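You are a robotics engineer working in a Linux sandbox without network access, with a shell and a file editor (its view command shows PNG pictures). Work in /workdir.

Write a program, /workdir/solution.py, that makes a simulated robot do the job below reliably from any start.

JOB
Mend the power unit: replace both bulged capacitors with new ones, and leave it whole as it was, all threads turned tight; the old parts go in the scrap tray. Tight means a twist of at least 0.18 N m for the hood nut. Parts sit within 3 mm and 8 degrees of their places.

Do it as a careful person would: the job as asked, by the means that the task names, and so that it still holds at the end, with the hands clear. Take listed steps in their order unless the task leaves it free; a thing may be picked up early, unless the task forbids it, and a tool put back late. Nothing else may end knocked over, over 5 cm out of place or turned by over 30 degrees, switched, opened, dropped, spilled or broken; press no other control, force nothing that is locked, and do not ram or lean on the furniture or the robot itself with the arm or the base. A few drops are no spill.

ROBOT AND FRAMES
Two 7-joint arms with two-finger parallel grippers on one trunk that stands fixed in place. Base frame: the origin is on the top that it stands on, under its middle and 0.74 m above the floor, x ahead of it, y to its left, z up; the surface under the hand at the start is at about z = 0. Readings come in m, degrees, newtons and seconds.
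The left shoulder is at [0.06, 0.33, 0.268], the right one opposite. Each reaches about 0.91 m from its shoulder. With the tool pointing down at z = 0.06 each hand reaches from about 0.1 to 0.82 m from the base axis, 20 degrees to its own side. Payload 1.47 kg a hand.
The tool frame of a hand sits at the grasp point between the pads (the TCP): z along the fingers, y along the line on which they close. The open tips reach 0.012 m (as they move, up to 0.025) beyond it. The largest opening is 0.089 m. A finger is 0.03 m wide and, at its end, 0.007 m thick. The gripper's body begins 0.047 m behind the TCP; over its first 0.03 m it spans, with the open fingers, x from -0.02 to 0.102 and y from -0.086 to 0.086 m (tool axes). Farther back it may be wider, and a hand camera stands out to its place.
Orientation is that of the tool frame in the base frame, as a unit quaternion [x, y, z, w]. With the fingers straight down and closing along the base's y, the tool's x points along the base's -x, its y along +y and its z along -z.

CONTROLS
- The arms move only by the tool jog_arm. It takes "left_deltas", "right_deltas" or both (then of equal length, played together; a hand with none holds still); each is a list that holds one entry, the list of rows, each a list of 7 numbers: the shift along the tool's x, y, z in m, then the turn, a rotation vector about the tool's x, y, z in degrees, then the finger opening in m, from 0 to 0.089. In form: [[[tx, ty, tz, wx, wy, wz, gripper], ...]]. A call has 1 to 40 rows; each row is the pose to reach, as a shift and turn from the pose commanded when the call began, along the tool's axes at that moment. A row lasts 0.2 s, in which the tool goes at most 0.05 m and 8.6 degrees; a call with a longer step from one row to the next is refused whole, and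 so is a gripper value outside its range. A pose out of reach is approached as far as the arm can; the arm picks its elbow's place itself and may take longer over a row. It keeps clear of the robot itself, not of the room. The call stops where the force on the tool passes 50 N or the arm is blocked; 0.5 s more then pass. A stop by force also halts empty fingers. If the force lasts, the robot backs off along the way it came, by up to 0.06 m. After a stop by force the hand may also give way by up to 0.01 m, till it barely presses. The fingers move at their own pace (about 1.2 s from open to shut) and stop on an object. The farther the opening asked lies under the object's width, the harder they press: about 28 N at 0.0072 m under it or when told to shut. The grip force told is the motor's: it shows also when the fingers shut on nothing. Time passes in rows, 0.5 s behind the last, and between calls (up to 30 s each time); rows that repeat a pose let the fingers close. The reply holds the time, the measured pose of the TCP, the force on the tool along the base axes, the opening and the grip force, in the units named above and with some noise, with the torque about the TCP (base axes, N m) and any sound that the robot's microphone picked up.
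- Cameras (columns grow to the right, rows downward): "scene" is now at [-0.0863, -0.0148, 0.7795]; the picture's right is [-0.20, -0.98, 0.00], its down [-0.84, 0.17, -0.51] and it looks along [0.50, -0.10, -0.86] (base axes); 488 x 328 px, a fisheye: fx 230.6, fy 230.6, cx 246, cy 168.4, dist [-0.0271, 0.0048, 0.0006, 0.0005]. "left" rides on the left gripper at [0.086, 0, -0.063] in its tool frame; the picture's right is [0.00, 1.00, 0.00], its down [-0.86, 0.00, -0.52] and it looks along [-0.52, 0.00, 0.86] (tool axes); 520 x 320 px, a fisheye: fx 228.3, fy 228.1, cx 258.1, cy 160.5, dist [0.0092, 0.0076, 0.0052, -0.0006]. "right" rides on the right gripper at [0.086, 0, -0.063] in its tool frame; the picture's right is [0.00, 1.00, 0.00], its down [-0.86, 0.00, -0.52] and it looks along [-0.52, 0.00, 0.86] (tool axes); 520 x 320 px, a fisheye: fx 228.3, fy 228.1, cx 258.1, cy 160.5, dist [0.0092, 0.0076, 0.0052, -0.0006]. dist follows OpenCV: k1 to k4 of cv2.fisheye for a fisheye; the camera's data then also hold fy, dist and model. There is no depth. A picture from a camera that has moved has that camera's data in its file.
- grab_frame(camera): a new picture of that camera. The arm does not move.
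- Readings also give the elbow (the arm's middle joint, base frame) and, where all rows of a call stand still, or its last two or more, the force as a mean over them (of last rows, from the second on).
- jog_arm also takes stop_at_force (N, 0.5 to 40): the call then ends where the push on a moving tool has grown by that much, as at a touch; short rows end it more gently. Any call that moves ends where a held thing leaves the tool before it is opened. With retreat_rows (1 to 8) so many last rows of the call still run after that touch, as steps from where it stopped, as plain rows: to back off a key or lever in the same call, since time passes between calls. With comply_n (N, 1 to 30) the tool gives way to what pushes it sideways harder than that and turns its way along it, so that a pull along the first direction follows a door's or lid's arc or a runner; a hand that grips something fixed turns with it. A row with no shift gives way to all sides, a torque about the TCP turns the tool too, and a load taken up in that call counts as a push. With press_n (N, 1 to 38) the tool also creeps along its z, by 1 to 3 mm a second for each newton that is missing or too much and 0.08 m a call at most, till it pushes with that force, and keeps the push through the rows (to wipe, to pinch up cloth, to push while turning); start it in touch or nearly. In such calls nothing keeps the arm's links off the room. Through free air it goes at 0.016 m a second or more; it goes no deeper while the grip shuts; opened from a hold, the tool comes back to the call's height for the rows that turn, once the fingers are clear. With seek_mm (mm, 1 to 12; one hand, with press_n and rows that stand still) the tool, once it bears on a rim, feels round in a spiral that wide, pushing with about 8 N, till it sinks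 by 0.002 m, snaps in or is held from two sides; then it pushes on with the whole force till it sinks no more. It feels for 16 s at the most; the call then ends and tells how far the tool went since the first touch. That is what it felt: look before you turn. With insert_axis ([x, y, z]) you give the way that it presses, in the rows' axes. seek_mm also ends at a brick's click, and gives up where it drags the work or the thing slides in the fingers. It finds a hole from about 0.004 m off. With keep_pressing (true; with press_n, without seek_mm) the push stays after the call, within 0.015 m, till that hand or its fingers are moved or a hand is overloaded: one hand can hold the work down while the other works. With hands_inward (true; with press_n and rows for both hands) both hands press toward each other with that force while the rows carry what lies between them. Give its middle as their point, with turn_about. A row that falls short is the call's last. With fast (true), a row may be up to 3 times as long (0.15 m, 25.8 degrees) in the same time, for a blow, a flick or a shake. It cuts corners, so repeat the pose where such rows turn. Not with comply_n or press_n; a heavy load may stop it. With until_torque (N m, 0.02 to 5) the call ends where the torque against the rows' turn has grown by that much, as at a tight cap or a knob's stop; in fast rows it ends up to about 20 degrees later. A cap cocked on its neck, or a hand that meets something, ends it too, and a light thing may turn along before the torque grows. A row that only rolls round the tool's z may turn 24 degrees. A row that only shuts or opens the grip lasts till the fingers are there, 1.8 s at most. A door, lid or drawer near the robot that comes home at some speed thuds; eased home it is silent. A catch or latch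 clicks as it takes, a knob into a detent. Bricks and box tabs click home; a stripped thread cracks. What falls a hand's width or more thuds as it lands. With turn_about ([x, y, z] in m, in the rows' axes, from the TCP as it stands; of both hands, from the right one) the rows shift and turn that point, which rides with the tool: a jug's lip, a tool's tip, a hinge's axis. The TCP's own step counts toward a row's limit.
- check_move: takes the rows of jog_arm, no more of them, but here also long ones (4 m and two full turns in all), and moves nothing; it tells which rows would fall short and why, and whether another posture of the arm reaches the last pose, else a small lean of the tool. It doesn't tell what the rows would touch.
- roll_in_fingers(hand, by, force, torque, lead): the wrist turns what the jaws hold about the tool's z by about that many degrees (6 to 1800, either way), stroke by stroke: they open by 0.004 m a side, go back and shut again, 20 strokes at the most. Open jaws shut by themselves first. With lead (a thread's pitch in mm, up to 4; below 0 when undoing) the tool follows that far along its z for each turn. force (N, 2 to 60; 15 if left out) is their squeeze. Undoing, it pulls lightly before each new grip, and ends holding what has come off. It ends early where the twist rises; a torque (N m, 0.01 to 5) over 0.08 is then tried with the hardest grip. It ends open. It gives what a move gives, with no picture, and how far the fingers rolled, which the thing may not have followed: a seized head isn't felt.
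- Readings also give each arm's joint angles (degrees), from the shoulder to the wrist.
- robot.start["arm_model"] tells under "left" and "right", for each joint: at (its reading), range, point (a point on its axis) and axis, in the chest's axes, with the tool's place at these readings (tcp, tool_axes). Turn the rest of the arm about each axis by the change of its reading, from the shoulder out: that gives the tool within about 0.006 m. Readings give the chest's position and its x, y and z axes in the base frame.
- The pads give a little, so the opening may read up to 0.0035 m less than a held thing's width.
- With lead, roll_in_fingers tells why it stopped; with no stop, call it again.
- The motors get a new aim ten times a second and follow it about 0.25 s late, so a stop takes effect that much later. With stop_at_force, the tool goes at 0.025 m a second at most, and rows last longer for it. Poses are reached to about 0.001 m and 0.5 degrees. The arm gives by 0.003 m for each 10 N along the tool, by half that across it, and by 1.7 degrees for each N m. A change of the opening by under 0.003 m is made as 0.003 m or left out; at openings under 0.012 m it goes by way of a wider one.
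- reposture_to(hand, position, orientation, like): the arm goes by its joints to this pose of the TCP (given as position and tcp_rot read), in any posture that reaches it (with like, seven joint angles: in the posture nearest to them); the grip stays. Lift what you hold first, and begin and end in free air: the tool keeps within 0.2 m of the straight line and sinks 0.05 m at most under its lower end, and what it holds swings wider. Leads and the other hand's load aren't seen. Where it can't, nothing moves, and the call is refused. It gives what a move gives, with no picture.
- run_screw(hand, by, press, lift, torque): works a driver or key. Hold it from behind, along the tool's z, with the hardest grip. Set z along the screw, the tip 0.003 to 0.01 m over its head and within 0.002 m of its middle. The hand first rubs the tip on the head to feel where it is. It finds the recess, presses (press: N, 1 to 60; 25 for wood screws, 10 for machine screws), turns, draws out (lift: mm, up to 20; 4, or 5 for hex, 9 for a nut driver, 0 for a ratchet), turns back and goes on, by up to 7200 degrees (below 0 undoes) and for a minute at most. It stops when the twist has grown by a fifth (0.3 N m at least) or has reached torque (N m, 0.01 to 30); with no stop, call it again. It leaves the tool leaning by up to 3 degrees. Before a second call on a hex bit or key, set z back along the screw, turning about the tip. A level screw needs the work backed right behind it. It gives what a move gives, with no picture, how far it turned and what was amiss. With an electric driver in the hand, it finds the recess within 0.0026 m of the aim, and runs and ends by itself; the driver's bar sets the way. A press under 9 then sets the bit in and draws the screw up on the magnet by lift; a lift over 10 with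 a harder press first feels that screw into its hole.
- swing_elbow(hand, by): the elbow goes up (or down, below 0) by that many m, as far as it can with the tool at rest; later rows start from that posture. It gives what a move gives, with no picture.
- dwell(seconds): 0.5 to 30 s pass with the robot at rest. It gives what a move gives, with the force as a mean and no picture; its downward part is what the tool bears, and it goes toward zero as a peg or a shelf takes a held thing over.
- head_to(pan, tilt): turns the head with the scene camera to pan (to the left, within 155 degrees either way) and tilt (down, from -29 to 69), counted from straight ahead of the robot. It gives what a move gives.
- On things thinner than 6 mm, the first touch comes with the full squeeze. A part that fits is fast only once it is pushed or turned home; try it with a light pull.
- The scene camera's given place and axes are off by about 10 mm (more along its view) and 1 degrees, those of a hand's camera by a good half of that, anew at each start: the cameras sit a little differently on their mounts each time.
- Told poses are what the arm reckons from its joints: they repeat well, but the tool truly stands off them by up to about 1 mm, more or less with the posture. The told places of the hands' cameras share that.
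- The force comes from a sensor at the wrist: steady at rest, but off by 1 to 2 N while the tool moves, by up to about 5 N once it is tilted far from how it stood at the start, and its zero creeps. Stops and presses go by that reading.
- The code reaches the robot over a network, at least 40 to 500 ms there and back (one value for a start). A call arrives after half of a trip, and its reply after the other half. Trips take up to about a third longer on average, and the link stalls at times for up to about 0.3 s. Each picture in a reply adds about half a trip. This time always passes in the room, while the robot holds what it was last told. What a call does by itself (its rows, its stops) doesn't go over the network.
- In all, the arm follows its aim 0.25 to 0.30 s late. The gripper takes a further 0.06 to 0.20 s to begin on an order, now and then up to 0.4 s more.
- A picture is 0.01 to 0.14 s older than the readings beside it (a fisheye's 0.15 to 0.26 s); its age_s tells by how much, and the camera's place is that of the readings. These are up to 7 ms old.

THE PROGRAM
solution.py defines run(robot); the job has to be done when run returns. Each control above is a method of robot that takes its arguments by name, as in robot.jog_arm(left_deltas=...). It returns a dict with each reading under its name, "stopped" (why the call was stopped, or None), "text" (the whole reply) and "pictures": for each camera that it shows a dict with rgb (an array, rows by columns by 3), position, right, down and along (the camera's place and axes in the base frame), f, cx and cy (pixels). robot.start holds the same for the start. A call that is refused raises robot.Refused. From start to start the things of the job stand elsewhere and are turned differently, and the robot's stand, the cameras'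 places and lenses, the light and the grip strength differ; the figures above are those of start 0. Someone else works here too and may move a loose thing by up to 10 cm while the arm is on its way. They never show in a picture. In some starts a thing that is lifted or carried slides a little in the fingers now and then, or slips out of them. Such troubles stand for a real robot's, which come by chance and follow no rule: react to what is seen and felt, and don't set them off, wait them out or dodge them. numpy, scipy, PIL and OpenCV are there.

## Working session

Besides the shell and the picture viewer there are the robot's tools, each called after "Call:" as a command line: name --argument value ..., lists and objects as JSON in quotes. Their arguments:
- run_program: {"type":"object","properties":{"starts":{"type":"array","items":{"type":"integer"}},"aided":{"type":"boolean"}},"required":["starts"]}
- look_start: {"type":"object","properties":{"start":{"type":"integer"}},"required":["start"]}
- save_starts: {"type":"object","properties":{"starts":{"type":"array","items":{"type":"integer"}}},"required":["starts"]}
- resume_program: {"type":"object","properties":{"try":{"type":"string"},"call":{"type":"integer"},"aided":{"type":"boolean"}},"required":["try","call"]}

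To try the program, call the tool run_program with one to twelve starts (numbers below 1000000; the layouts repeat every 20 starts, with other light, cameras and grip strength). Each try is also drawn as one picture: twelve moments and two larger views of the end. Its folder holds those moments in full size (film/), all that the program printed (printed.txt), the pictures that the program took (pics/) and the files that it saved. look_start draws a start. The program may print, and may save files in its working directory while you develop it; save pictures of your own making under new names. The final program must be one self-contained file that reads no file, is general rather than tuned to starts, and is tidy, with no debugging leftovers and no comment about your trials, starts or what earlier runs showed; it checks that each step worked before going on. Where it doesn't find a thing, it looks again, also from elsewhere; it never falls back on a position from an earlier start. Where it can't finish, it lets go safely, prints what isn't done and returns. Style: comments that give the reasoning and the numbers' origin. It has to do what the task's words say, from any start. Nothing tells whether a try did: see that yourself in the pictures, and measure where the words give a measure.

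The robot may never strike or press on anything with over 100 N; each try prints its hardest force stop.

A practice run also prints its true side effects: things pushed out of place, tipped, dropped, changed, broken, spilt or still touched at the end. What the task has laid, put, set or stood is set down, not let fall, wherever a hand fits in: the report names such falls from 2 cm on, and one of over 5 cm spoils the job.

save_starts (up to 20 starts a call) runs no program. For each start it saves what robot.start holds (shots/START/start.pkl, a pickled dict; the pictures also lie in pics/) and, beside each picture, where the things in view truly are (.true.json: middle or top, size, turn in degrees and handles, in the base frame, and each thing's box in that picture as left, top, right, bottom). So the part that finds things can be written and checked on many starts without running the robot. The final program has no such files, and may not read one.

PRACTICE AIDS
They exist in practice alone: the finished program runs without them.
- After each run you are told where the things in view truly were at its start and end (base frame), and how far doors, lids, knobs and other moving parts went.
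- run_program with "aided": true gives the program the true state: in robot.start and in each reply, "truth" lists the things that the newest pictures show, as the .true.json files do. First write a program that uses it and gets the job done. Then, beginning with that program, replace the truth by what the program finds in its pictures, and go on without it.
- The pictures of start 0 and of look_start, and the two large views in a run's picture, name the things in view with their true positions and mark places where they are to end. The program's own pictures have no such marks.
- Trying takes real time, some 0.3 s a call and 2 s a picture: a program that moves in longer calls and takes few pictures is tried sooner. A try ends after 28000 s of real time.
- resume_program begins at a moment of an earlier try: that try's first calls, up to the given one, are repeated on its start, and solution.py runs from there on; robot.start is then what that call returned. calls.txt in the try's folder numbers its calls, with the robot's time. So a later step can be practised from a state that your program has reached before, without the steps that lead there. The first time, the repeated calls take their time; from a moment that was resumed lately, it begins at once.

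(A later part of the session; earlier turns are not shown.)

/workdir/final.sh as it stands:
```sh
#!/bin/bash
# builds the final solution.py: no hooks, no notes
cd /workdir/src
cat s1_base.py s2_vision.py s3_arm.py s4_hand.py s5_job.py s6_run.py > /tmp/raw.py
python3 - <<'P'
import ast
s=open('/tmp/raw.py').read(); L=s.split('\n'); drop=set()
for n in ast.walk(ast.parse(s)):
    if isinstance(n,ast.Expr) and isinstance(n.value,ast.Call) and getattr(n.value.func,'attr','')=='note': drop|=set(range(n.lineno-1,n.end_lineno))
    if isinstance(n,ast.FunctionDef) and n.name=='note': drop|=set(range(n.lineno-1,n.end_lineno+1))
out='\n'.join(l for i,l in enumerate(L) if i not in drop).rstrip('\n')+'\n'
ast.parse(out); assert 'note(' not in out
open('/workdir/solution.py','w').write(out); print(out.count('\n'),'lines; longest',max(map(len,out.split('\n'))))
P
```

```bash
cd /workdir; awk '/^== 13/{f=1} f' runs/033_start137/log.txt | grep -vE "pic$" | cut -c1-190 | sed -n 1,125p
```

```text
== 13 put the left nut back 654.0
  [298] t=655.7 l3  p=[400.1  39.5 206.8] yaw=-269.6 lean=-0.1 F=[0.0, 0.3, 0.1] Tz=-0.01 w=0.0395 q=[ 16  -3  24 124   2  59 -50]  left joints allow a turn about the tool's z of: [120.0, -2
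* sight 0.94 [-0.03  0.15  0.  ] -0.04759
  [300] t=659.0 l11  p=[344.  392.7 135.1] yaw=-269.6 lean=-0.1 F=[-0.1, -0.2, 0.2] Tz=0.0 w=0.0395 q=[ -3 -29 -10 160  -6  49 -97]  left joints allow a turn about the tool's z of: [120.0, -
* locate left nut 0.98 [343.94 346.52  21.  ] 89.21 [-0.  0.  1.]
  [302] t=660.8 l3  p=[343.4 345.8 134.6] yaw=-269.7 lean=-0.1 F=[-0.4, 0.4, 0.1] Tz=0.01 w=0.0395 q=[  1 -30  -4 161  -3  49 -90]  left joints allow a turn about the tool's z of: [130.0, -3
  [303] t=664.0 l12 {'stop_at_force': 8} p=[343.5 346.1  75.1] yaw=-269.6 lean=-0.1 F=[0.0, 0.4, 0.1] Tz=0.0 w=0.0395 q=[  1 -20  -5 165  -3  34 -90]  left joints allow a turn about the tool
* pick left nut 0.97 [343.76 346.43  21.  ] 87.05 [ 0. -0.  1.] 90.10 (0, 0)
  [305] t=666.0 l4 {'stop_at_force': 8} p=[343.8 346.1  60. ] yaw=-269.6 lean=-0.1 F=[0.0, -0.2, 0.4] Tz=-0.01 w=0.0395 q=[  2 -16  -5 166  -3  30 -91]  left joints allow a turn about the to
  [306] t=667.2 l2  p=[344.  346.3  60.2] yaw=-269.6 lean=-0.1 F=[-0.1, 0.0, 0.6] Tz=0.0 w=0.0395 q=[  2 -16  -5 166  -3  30 -91]  left joints allow a turn about the tool's z of: [130.0, -31
  [307] t=668.9 l5 {'stop_at_force': 7} p=[343.8 345.9  35.5] yaw=-269.6 lean=-0.1 F=[-0.2, 0.3, 0.4] Tz=-0.01 w=0.0395 q=[  2 -10  -6 166  -3  24 -91]  left joints allow a turn about the to
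  [308] t=670.2 l1  p=[343.9 345.8  35.6] yaw=-269.8 lean=-0.1 F=[-0.2, 0.1, 0.2] Tz=-0.01 w=0.0279 q=[  2 -10  -6 166  -3  24 -91]  left joints allow a turn about the tool's z of: [90.0, -3
* gripped [-0.61  0.   14.6 ]
* collar 0.48
  [310] t=673.9 l13  p=[398.6 147.8 133.2] yaw=-269.8 lean=-0.1 F=[-0.3, 0.4, 0.0] Tz=0.0 w=0.0279 q=[ 13  -8  15 143   3  46 -64]  left joints allow a turn about the tool's z of: [110.0, -2
  [311] t=675.0 l2  p=[397.7 148.  125.5] yaw=-269.9 lean=-0.1 F=[-0.1, 0.5, 0.0] Tz=0.0 w=0.0279 q=[ 13  -8  16 143   3  44 -64]  left joints allow a turn about the tool's z of: [110.0, -24
* held 0.83 [-0.32  0.27 14.6 ] -6.23 was [-0.61  0.   14.6 ] -3.11 free 0.87 [-0.61  0.1  14.94] [-0.4  -0.92] 
* unit 0.61 [ 0.16  0.89 -0.  ] 0.07394
  [313] t=676.6 l2  p=[399.1 148.5 122.3] yaw=-269.8 lean=-0.1 F=[-0.3, 0.2, 0.0] Tz=-0.01 w=0.0279 q=[ 13  -7  16 143   3  44 -64]  left joints allow a turn about the tool's z of: [110.0, -
  [314] t=677.7 l2  p=[399.1 148.5 122.4] yaw=-269.8 lean=-0.1 F=[0.0, 0.3, 0.2] Tz=-0.01 w=0.0279 q=[ 13  -7  16 143   3  44 -64]  left joints allow a turn about the tool's z of: [110.0, -2
  [315] t=680.0 l8 {'stop_at_force': 3.5} p=[398.5 148.1 110.6] yaw=-269.8 lean=-0.1 F=[0.0, 0.4, 0.4] Tz=0.0 w=0.0279 q=[ 13  -6  16 144   2  41 -63] STOP stopped in row 8 (left hand): the 
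* touch [-0.13 -0.4  -0.  ] [0.  0.4 0.4]
  [316] t=681.4 l1  p=[398.5 148.1 110.5] yaw=-269.8 lean=-0.1 F=[-0.1, 0.6, 0.6] Tz=0.0 w=0.0401 q=[ 13  -6  16 144   2  41 -63]  left joints allow a turn about the tool's z of: [110.0, -24
  [317] t=682.5 l2  p=[398.6 148.1 150.6] yaw=-269.8 lean=-0.1 F=[-0.1, 0.0, 0.5] Tz=0.01 w=0.0401 q=[ 13 -10  15 141   4  49 -64]  left joints allow a turn about the tool's z of: [110.0, -2
  [318] t=684.0 l4  p=[397.7 201.  185.9] yaw=-269.8 lean=-0.1 F=[0.0, 0.4, -0.1] Tz=0.0 w=0.0401 q=[ 10 -18  10 142   4  56 -72]  left joints allow a turn about the tool's z of: [110.0, -29
* locate left nut 0.97 [398.24 148.46  96.  ] 89.36 [0. 0. 1.]
* back left nut [-0.12 -0.36  6.  ] 89.12
== 14 put the right nut back 684.0
  [320] t=686.3 l6  p=[399.1  39.7 207.2] yaw=-269.8 lean=-0.1 F=[-0.2, 0.5, 0.2] Tz=-0.01 w=0.0401 q=[ 18  -3  22 124   1  59 -50]  left joints allow a turn about the tool's z of: [120.0, -
* sight 0.94 [0.24 0.05 0.  ] -0.02297
  [322] t=689.6 l11  p=[443.  393.4 134.7] yaw=-269.8 lean=-0.1 F=[-0.2, 0.4, 0.2] Tz=-0.01 w=0.0401 q=[ -2  -8  -7 142  -2  46 -98]  left joints allow a turn about the tool's z of: [80.0, -
* locate right nut 0.98 [444.   346.73  21.  ] 87.40 [ 0. -0.  1.]
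  [324] t=691.4 l3  p=[443.9 346.9 135.1] yaw=-269.8 lean=-0.1 F=[-0.1, 0.2, 0.1] Tz=0.0 w=0.0401 q=[  1  -8  -4 143  -1  46 -92]  left joints allow a turn about the tool's z of: [80.0, -270
  [325] t=694.6 l12 {'stop_at_force': 8} p=[443.9 346.7  75.4] yaw=-269.8 lean=-0.1 F=[-0.2, 0.0, 0.2] Tz=0.0 w=0.0401 q=[  1   0  -4 146   0  35 -92]  left joints allow a turn about the too
* pick right nut 0.97 [443.81 346.71  21.  ] 86.14 [-0.  0.  1.] 90.10 (0, 0)
  [327] t=696.5 l4 {'stop_at_force': 8} p=[443.5 346.2  60.4] yaw=-269.8 lean=-0.1 F=[0.0, 0.3, 0.4] Tz=-0.01 w=0.0401 q=[  1   2  -4 146   0  32 -92]  left joints allow a turn about the too
  [328] t=697.7 l2  p=[443.6 346.3  60.7] yaw=-269.8 lean=-0.1 F=[-0.2, 0.5, 0.3] Tz=-0.01 w=0.0401 q=[  1   2  -4 146   0  32 -92]  left joints allow a turn about the tool's z of: [80.0, -2
  [329] t=699.4 l5 {'stop_at_force': 7} p=[443.7 346.6  35.7] yaw=-269.8 lean=-0.1 F=[-0.2, 0.1, 0.0] Tz=0.0 w=0.0401 q=[  1   6  -4 147   1  27 -93]  left joints allow a turn about the tool
  [330] t=700.9 l1  p=[443.6 346.5  35.8] yaw=-269.8 lean=-0.1 F=[-0.3, 0.1, 0.7] Tz=0.01 w=0.0256 q=[  1   6  -4 147   1  27 -93]  left joints allow a turn about the tool's z of: [80.0, -27
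* gripped [-0.19  0.   14.8 ]
* collar 0.60
  [332] t=706.0 l20  p=[399.  -47.9 133.5] yaw=-270.0 lean=0.1 F=[0.0, 0.5, -0.1] Tz=-0.01 w=0.0256 q=[ 27  14  22 116  -7  50 -37]  left joints allow a turn about the tool's z of: [170.0, -
  [333] t=707.1 l2  p=[399.1 -47.2 125.9] yaw=-270.0 lean=0.1 F=[-0.1, 0.2, -0.2] Tz=-0.01 w=0.0256 q=[ 27  15  22 117  -8  49 -37]  left joints allow a turn about the tool's z of: [170.0, -
* held 0.42 [-0.03  0.27 14.8 ] 0.81 was [-0.19  0.   14.8 ] -4.02 free 0.60 [-0.2   0.01 14.86] [-5.36 -1.55] SLID
* unit 0.33 [-0.26 -0.1  -0.  ] 0.06743
  [335] t=708.7 l2  p=[399.6 -49.1 122.7] yaw=90.0 lean=-5.4 F=[-0.1, 0.3, -0.2] Tz=-0.01 w=0.0256 q=[ 30  18  21 112 -12  55 -32]  left joints allow a turn about the tool's z of: [170.0, -2
  [336] t=710.9 l8 {'stop_at_force': 3.5} p=[399.  -49.4 111.6] yaw=90.0 lean=-5.4 F=[-1.0, -0.4, 1.4] Tz=0.0 w=0.0256 q=[ 30  20  21 113 -13  54 -32] STOP stopped in row 8 (left hand): the 
* touch [-0.38 -0.7   0.83] [-1.  -0.4  1.4]
  [337] t=712.2 l1  p=[398.9 -48.7 111.9] yaw=90.0 lean=-5.4 F=[-0.3, 0.1, 0.3] Tz=0.0 w=0.0401 q=[ 30  19  21 113 -13  54 -32]  left joints allow a turn about the tool's z of: [170.0, -220.
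  [338] t=713.4 l2  p=[399.6 -49.1 152. ] yaw=90.0 lean=-5.4 F=[-0.5, 0.2, 0.2] Tz=-0.01 w=0.0401 q=[ 29  16  22 110 -11  59 -34]  left joints allow a turn about the tool's z of: [170.0, -21
  [339] t=714.9 l4  p=[398.7   4.6 186.7] yaw=-269.8 lean=-0.2 F=[-0.1, 0.5, 0.5] Tz=0.01 w=0.0401 q=[ 23   3  21 121  -2  56 -45]  left joints allow a turn about the tool's z of: [130.0, -2
* locate right nut 0.97 [398.71 -47.31  96.83] 89.51 [0.03 0.   1.  ]
* back right nut [-0.66 -0.2   6.83] 89.30
== 15 tighten the left nut 714.9
  [341] t=717.2 l6  p=[398.3 149.3 134.8] yaw=-269.8 lean=0.1 F=[-0.2, 0.1, 0.2] Tz=-0.01 w=0.0401 q=[ 16  -9  13 143   3  46 -64]  left joints allow a turn about the tool's z of: [110.0, -2
* unit 0.61 [-0.34  0.17 -0.  ] 0.01429
  [343] t=718.6 l2  p=[398.9 149.  128.6] yaw=-269.9 lean=0.0 F=[-0.3, 0.1, 0.4] Tz=0.01 w=0.0401 q=[ 16  -8  13 143   2  44 -64]  left joints allow a turn about the tool's z of: [110.0, -24
  [344] t=720.4 l5 {'stop_at_force': 7} p=[398.5 148.8 104.7] yaw=-269.8 lean=0.0 F=[-0.1, 0.3, 0.4] Tz=0.0 w=0.0401 q=[ 15  -5  13 145   2  40 -63]  left joints allow a turn about the tool'
  [345] t=724.5 l11  p=[398.3 149.  105.5] yaw=-72.0 lean=0.1 F=[-1.2, -0.3, 0.5] Tz=0.01 w=0.0272 q=[  6  -5  23 145   3  40 134]  left joints allow a turn about the tool's z of: [310.0, -4
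  [346] t=727.6 l12 {'until_torque': 0.1} p=[398.2 148.5 104.6] yaw=17.9 lean=0.2 F=[-2.5, -0.6, 1.5] Tz=0.02 w=0.0272 q=[  20   -5    9  145    1   40 -135]  left joints allow a turn about 
* stroke 0 [-2.5 -0.6  1.5] [-0.07  0.02  0.02]
  [347] t=732.4 l14  p=[398.2 148.9 106. ] yaw=-71.9 lean=-0.1 F=[-1.5, 0.3, 0.3] Tz=0.02 w=0.0268 q=[  7  -5  22 145   3  40 134]  left joints allow a turn about the tool's z of: [310.0, -4
  [348] t=735.5 l12 {'until_torque': 0.1} p=[398.2 148.5 105.2] yaw=17.8 lean=0.1 F=[-2.9, -0.3, 0.9] Tz=0.02 w=0.0268 q=[  20   -5    8  145    1   40 -135]  left joints allow a turn about 
* stroke 0 [-2.9 -0.3  0.9] [-0.06 -0.05  0.02]
  [349] t=740.2 l14  p=[398.2 149.2 105.7] yaw=-72.2 lean=-0.1 F=[-2.8, 0.0, 0.5] Tz=0.02 w=0.0268 q=[  7  -5  21 145   3  40 134]  left joints allow a turn about the tool's z of: [310.0, -4
  [350] t=743.4 l12 {'until_torque': 0.1} p=[397.8 148.4 104.9] yaw=17.6 lean=0.2 F=[-2.5, -1.0, 0.8] Tz=0.01 w=0.0268 q=[  21   -5    8  145    1   40 -135]  left joints allow a turn about 
* stroke 0 [-2.5 -1.   0.8] [-0.03 -0.01  0.01]
  [351] t=747.9 l14  p=[398.4 148.6 105.9] yaw=-71.8 lean=-0.1 F=[-1.2, -0.4, 1.3] Tz=0.02 w=0.0268 q=[  7  -5  21 145   3  40 134]  left joints allow a turn about the tool's z of: [310.0, -
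  [352] t=751.1 l12 {'until_torque': 0.1} p=[398.1 148.5 105.1] yaw=17.9 lean=-0.2 F=[-0.1, 0.4, 0.1] Tz=0.02 w=0.0268 q=[  21   -5    8  145    1   40 -134]  left joints allow a turn about 
* stroke 0 [-0.1  0.4  0.1] [-0.05  0.02  0.02]
  [353] t=755.6 l14  p=[398.4 148.9 105.8] yaw=-72.3 lean=-0.0 F=[-1.6, -0.7, 0.5] Tz=0.01 w=0.0268 q=[  8  -5  21 144   3  40 134]  left joints allow a turn about the tool's z of: [310.0, -
  [354] t=758.7 l12 {'until_torque': 0.1} p=[398.2 148.4 105. ] yaw=17.2 lean=0.1 F=[-2.5, -1.1, 1.1] Tz=0.01 w=0.0268 q=[  21   -5    7  145    1   40 -135]  left joints allow a turn about 
* stroke 0 [-2.5 -1.1  1.1] [-0.08  0.03  0.01]
  [355] t=763.3 l14  p=[398.4 148.7 105.8] yaw=-72.0 lean=-0.0 F=[-1.2, 0.3, 0.4] Tz=0.02 w=0.0264 q=[  8  -5  21 145   3  40 134]  left joints allow a turn about the tool's z of: [310.0, -4
  [356] t=766.4 l12 {'until_torque': 0.1} p=[398.2 148.3 105. ] yaw=17.7 lean=0.1 F=[-2.6, -0.5, 0.7] Tz=0.01 w=0.0264 q=[  21   -5    7  145    1   40 -135]  left joints allow a turn about 
* stroke 0 [-2.6 -0.5  0.7] [-0.05 -0.01  0.01]
  [357] t=770.9 l14  p=[398.3 148.7 105.3] yaw=-72.6 lean=-0.0 F=[-1.8, 0.4, 0.3] Tz=0.02 w=0.0264 q=[  8  -5  20 145   3  40 134]  left joints allow a turn about the tool's z of: [310.0, -4
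  [358] t=774.3 l12 {'until_torque': 0.1} p=[398.2 148.2 104.6] yaw=17.2 lean=0.1 F=[-2.8, -0.6, 1.6] Tz=0.03 w=0.0264 q=[  21   -5    7  145    1   40 -135]  left joints allow a turn about 
* stroke 0 [-2.8 -0.6  1.6] [-0.15  0.15  0.03]
  [359] t=779.0 l14  p=[398.3 148.8 105.3] yaw=-72.4 lean=-0.1 F=[-1.5, 0.1, 0.6] Tz=-0.02 w=0.026 q=[  8  -5  20 145   3  40 134]  left joints allow a turn about the tool's z of: [310.0, -4
  [360] t=782.6 l12 {'until_torque': 0.1} p=[398.  148.2 104.6] yaw=17.4 lean=-0.1 F=[-0.5, 0.0, 0.4] Tz=-0.05 w=0.026 q=[  21   -5    7  145    1   40 -135] STOP stopped in row 12 (left han
* stroke 0 [-0.5  0.   0.4] [ 0.   -0.01 -0.05]
  [361] t=787.1 l14  p=[398.4 148.5 105.4] yaw=-72.4 lean=0.2 F=[0.1, 1.1, 0.4] Tz=0.05 w=0.026 q=[  8  -5  20 145   2  40 134]  left joints allow a turn about the tool's z of: [310.0, -40.0
  [362] t=788.4 l12 {'until_torque': 0.1} p=[398.4 148.5 105.3] yaw=-100.6 lean=0.2 F=[0.1, 0.8, 0.4] Tz=-0.06 w=0.026 q=[  9  -5  19 145   2  40 106] STOP stopped in row 3 (left hand): the 
* stroke 241.88 [0.1 0.8 0.4] [-0.09 -0.03 -0.06]
  [363] t=789.7 l3  p=[398.4 148.5 105.3] yaw=-103.3 lean=0.2 F=[-0.1, 0.5, 0.1] Tz=0.11 w=0.026 q=[  9  -5  19 145   2  40 103]  left joints allow a turn about the tool's z of: [280.0, -70.
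  [364] t=791.0 l3  p=[398.4 148.5 105.3] yaw=-106.5 lean=0.2 F=[-0.2, 0.6, 0.5] Tz=0.09 w=0.026 q=[ 10  -5  19 145   2  40 100]  left joints allow a turn about the tool's z of: [270.0, -70.
  [365] t=792.4 l3  p=[398.4 148.5 105.3] yaw=-109.4 lean=0.2 F=[-0.2, 0.0, 0.4] Tz=0.11 w=0.026 q=[ 10  -5  19 145   2  40  97]  left joints allow a turn about the tool's z of: [270.0, -80.
  [366] t=793.7 l3  p=[398.4 148.5 105.3] yaw=-112.3 lean=0.2 F=[-0.1, 0.1, 0.3] Tz=0.08 w=0.026 q=[ 10  -5  18 145   2  40  94]  left joints allow a turn about the tool's z of: [270.0, -80.
  [367] t=795.0 l3  p=[398.4 148.5 105.3] yaw=-115.1 lean=0.2 F=[-0.2, 0.2, 0.2] Tz=0.16 w=0.026 q=[ 10  -5  18 145   2  40  92]  left joints allow a turn about the tool's z of: [270.0, -80.
  [368] t=796.4 l3  p=[398.5 148.5 105.3] yaw=-118.2 lean=0.2 F=[0.0, -0.1, 0.2] Tz=0.15 w=0.026 q=[ 10  -5  18 145   2  40  88]  left joints allow a turn about the tool's z of: [260.0, -90.
  [369] t=797.7 l3  p=[398.5 148.5 105.3] yaw=-121.1 lean=0.3 F=[0.0, 0.1, 0.5] Tz=0.14 w=0.026 q=[ 10  -5  18 145   2  40  86]  left joints allow a turn about the tool's z of: [260.0, -90.0
  [370] t=799.0 l3  p=[398.5 148.5 105.2] yaw=-124.2 lean=0.3 F=[-0.1, 0.6, 0.3] Tz=0.16 w=0.026 q=[ 10  -5  18 145   2  40  82]  left joints allow a turn about the tool's z of: [260.0, -90.
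  [371] t=800.4 l3  p=[398.5 148.5 105.2] yaw=-127.0 lean=0.3 F=[-0.2, 0.5, 0.3] Tz=0.16 w=0.026 q=[ 11  -5  18 145   2  40  80]  left joints allow a turn about the tool's z of: [250.0, -90.
  [372] t=801.7 l3  p=[398.5 148.5 105.2] yaw=-130.1 lean=0.2 F=[-0.4, 0.4, 1.3] Tz=0.08 w=0.026 q=[ 11  -5  18 145   2  40  76]  left joints allow a turn about the tool's z of: [250.0, -100
  [373] t=803.1 l3  p=[398.5 148.5 105.2] yaw=-133.1 lean=0.3 F=[-0.1, 0.3, 0.6] Tz=0.15 w=0.026 q=[ 11  -5  17 145   2  40  74]  left joints allow a turn about the tool's z of: [250.0, -100
  [374] t=804.4 l3  p=[398.5 148.5 105.2] yaw=-136.0 lean=0.2 F=[-0.1, 0.1, 0.3] Tz=0.13 w=0.026 q=[ 11  -5  17 145   2  40  71]  left joints allow a turn about the tool's z of: [240.0, -100
  [375] t=805.7 l3  p=[398.5 148.5 105.2] yaw=-139.1 lean=0.2 F=[-0.6, 0.2, 0.6] Tz=0.14 w=0.026 q=[ 11  -5  17 145   2  40  68]  left joints allow a turn about the tool's z of: [240.0, -110
  [376] t=807.1 l3  p=[398.5 148.5 105.2] yaw=-142.0 lean=0.2 F=[0.3, -0.2, 0.0] Tz=0.2 w=0.026 q=[ 11  -5  17 145   2  40  65]  left joints allow a turn about the tool's z of: [240.0, -110.
  [377] t=808.4 l3  p=[398.5 148.5 105.2] yaw=-145.1 lean=0.2 F=[-0.1, -0.4, 0.0] Tz=0.16 w=0.026 q=[ 12  -5  17 145   2  40  62]  left joints allow a turn about the tool's z of: [240.0, -11
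  [378] t=809.7 l3  p=[398.5 148.5 105.2] yaw=-148.0 lean=0.2 F=[-0.1, 0.1, 0.1] Tz=0.12 w=0.026 q=[ 12  -5  17 145   2  40  59]  left joints allow a turn about the tool's z of: [230.0, -120
  [379] t=811.1 l3  p=[398.5 148.5 105.2] yaw=-150.9 lean=0.2 F=[-0.3, -0.6, 0.4] Tz=0.12 w=0.026 q=[ 12  -5  16 145   2  40  56]  left joints allow a turn about the tool's z of: [230.0, -12
  [380] t=812.4 l3  p=[398.5 148.5 105.2] yaw=-153.8 lean=0.2 F=[0.2, -0.3, 0.0] Tz=0.24 w=0.026 q=[ 12  -5  16 145   2  40  53]  left joints allow a turn about the tool's z of: [230.0, -120
  [381] t=813.8 l3  p=[398.6 148.5 105.2] yaw=-156.7 lean=0.2 F=[-0.6, 0.0, 1.1] Tz=0.17 w=0.026 q=[ 12  -5  16 145   2  40  50]  left joints allow a turn about the tool's z of: [220.0, -120
  [382] t=815.1 l3  p=[398.6 148.5 105.2] yaw=-159.9 lean=0.2 F=[0.5, 0.1, 0.5] Tz=0.37 w=0.026 q=[ 12  -5  16 145   2  40  47]  left joints allow a turn about the tool's z of: [220.0, -130.
* twists 0 (0.11, 0.09, 0.11, 0.08, 0.16, 0.15, 0.14, 0.16, 0.16, 0.08, 0.15, 0.13, 0.14, 0.20, 0.16, 0.12, 0.12, 0.24, 0.17, 0.37)
  [383] t=818.5 l6  p=[398.4 148.6 105.3] yaw=-72.0 lean=0.2 F=[0.4, 0.1, 1.0] Tz=0.08 w=0.0264 q=[  8  -5  20 145   2  40 134]  left joints allow a turn about the tool's z of: [310.0, -40.0
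  [384] t=819.4 l12 {'until_torque': 0.1} p=[398.4 148.4 105.3] yaw=-72.3 lean=0.2 F=[0.2, 0.4, 0.6] Tz=-0.03 w=0.026 q=[  8  -5  20 145   2  40 134] STOP stopped in row 2 (left hand): the t
* stroke 270.00 [0.2 0.4 0.6] [-0.03 -0.01 -0.03]
  [385] t=820.7 l3  p=[398.4 148.6 105.3] yaw=-74.7 lean=0.2 F=[0.2, 0.1, 0.2] Tz=0.39 w=0.026 q=[  8  -5  20 145   3  40 132]  left joints allow a turn about the tool's z of: [310.0, -40.0]
  [386] t=822.0 l3  p=[398.4 148.7 105.3] yaw=-77.3 lean=0.2 F=[0.2, 0.2, 0.4] Tz=0.4 w=0.0264 q=[  8  -5  20 145   3  40 129]  left joints allow a turn about the tool's z of: [300.0, -50.0]
  [387] t=823.4 l3  p=[398.4 148.8 105.2] yaw=-80.5 lean=0.1 F=[1.2, -0.1, -0.1] Tz=0.4 w=0.0268 q=[  8  -5  20 145   2  40 126]  left joints allow a turn about the tool's z of: [300.0, -50.
* twists 0 (0.39, 0.40, 0.40)
  [388] t=824.5 l1  p=[398.4 148.8 105.2] yaw=-81.1 lean=0.2 F=[-0.1, 0.6, 0.0] Tz=-0.01 w=0.0395 q=[  8  -5  20 145   2  40 125]  left joints allow a turn about the tool's z of: [300.0, -50
  [389] t=825.7 l2  p=[397.9 148.5 124.7] yaw=-81.1 lean=0.2 F=[-0.2, 0.5, 0.3] Tz=-0.01 w=0.0395 q=[  8  -8  20 143   4  44 124]  left joints allow a turn about the tool's z of: [300.0, -50
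  [390] t=827.2 l1  p=[398.  148.5 124.8] yaw=-81.1 lean=0.2 F=[-0.2, 0.6, 0.1] Tz=-0.01 w=0.0137 q=[  8  -8  20 143   4  44 124]  left joints allow a turn about the tool's z of: [300.0, -50
  [391] t=829.3 l7 {'stop_at_force': 3.5} p=[398.4 148.8 115.4] yaw=-81.1 lean=0.1 F=[-0.1, 0.7, 0.7] Tz=0.01 w=0.0137 q=[  8  -6  20 144   3  42 125] STOP stopped in row 7 (left hand): the 
* proud 0.40
  [392] t=830.5 l2  p=[398.3 148.5 139.9] yaw=-81.1 lean=0.2 F=[-0.3, 0.1, 0.0] Tz=0.0 w=0.0137 q=[  8 -10  20 142   4  47 124]  left joints allow a turn about the tool's z of: [300.0, -50.0
== 16 tighten the right nut 830.5
  [393] t=836.2 l25  p=[400.1 -47.5 134.5] yaw=-269.7 lean=-0.2 F=[-0.1, 0.4, 0.1] Tz=-0.01 w=0.0395 q=[ 18  16  32 116 -11  51 -34]  left joints allow a turn about the tool's z of: [170.0, 
* unit 0.45 [-1.03 -0.01 -0.  ] -0.06623
  [395] t=837.7 l2  p=[399.7 -47.7 127.5] yaw=-269.7 lean=-0.2 F=[-0.2, 0.4, -0.1] Tz=0.0 w=0.0395 q=[ 18  16  31 116 -11  50 -34]  left joints allow a turn about the tool's z of: [170.0, -2
  [396] t=838.8 l2  p=[399.5 -46.6 128.7] yaw=-269.7 lean=-0.2 F=[0.0, 0.3, 0.1] Tz=-0.01 w=0.0395 q=[ 18  16  32 116 -11  50 -34]  left joints allow a turn about the tool's z of: [170.0, -2
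  [397] t=840.5 l5 {'stop_at_force': 7} p=[400.  -46.8 104.2] yaw=-269.7 lean=-0.2 F=[0.0, 0.5, 0.1] Tz=0.0 w=0.0395 q=[ 19  19  30 118 -13  47 -32]  left joints allow a turn about the tool'
```

```bash
cd /workdir; rm -rf src_bak11; cp -r src src_bak11; ./final.sh; cp solution.py final_v1.py; grep -nE "print\(|open\(|truth|note" solution.py; ls runs | sed 's/.*start//' | sort -n | uniq | tail -3; ls shots | sort -n | tail -3; df -h /workdir | tail -1
```

```text
2237 lines; longest 120
820:            print('the elbow stays as it is')
1515:                print(f'letting go: {trouble}')
2209:                print(f'{step.__name__.replace("_", " ")}: {trouble}')
2235:            print(f'Stopped: {error}.  Not done: ' + ', '.join(what for what, *_ in steps[done:]) + '.')
2237:    print('Done: both capacitors are replaced, the old ones are in the tray and the nuts are tight.')
187
190
192
17
18
19
/dev/vda        252G  5.5G   76G   7% /
```

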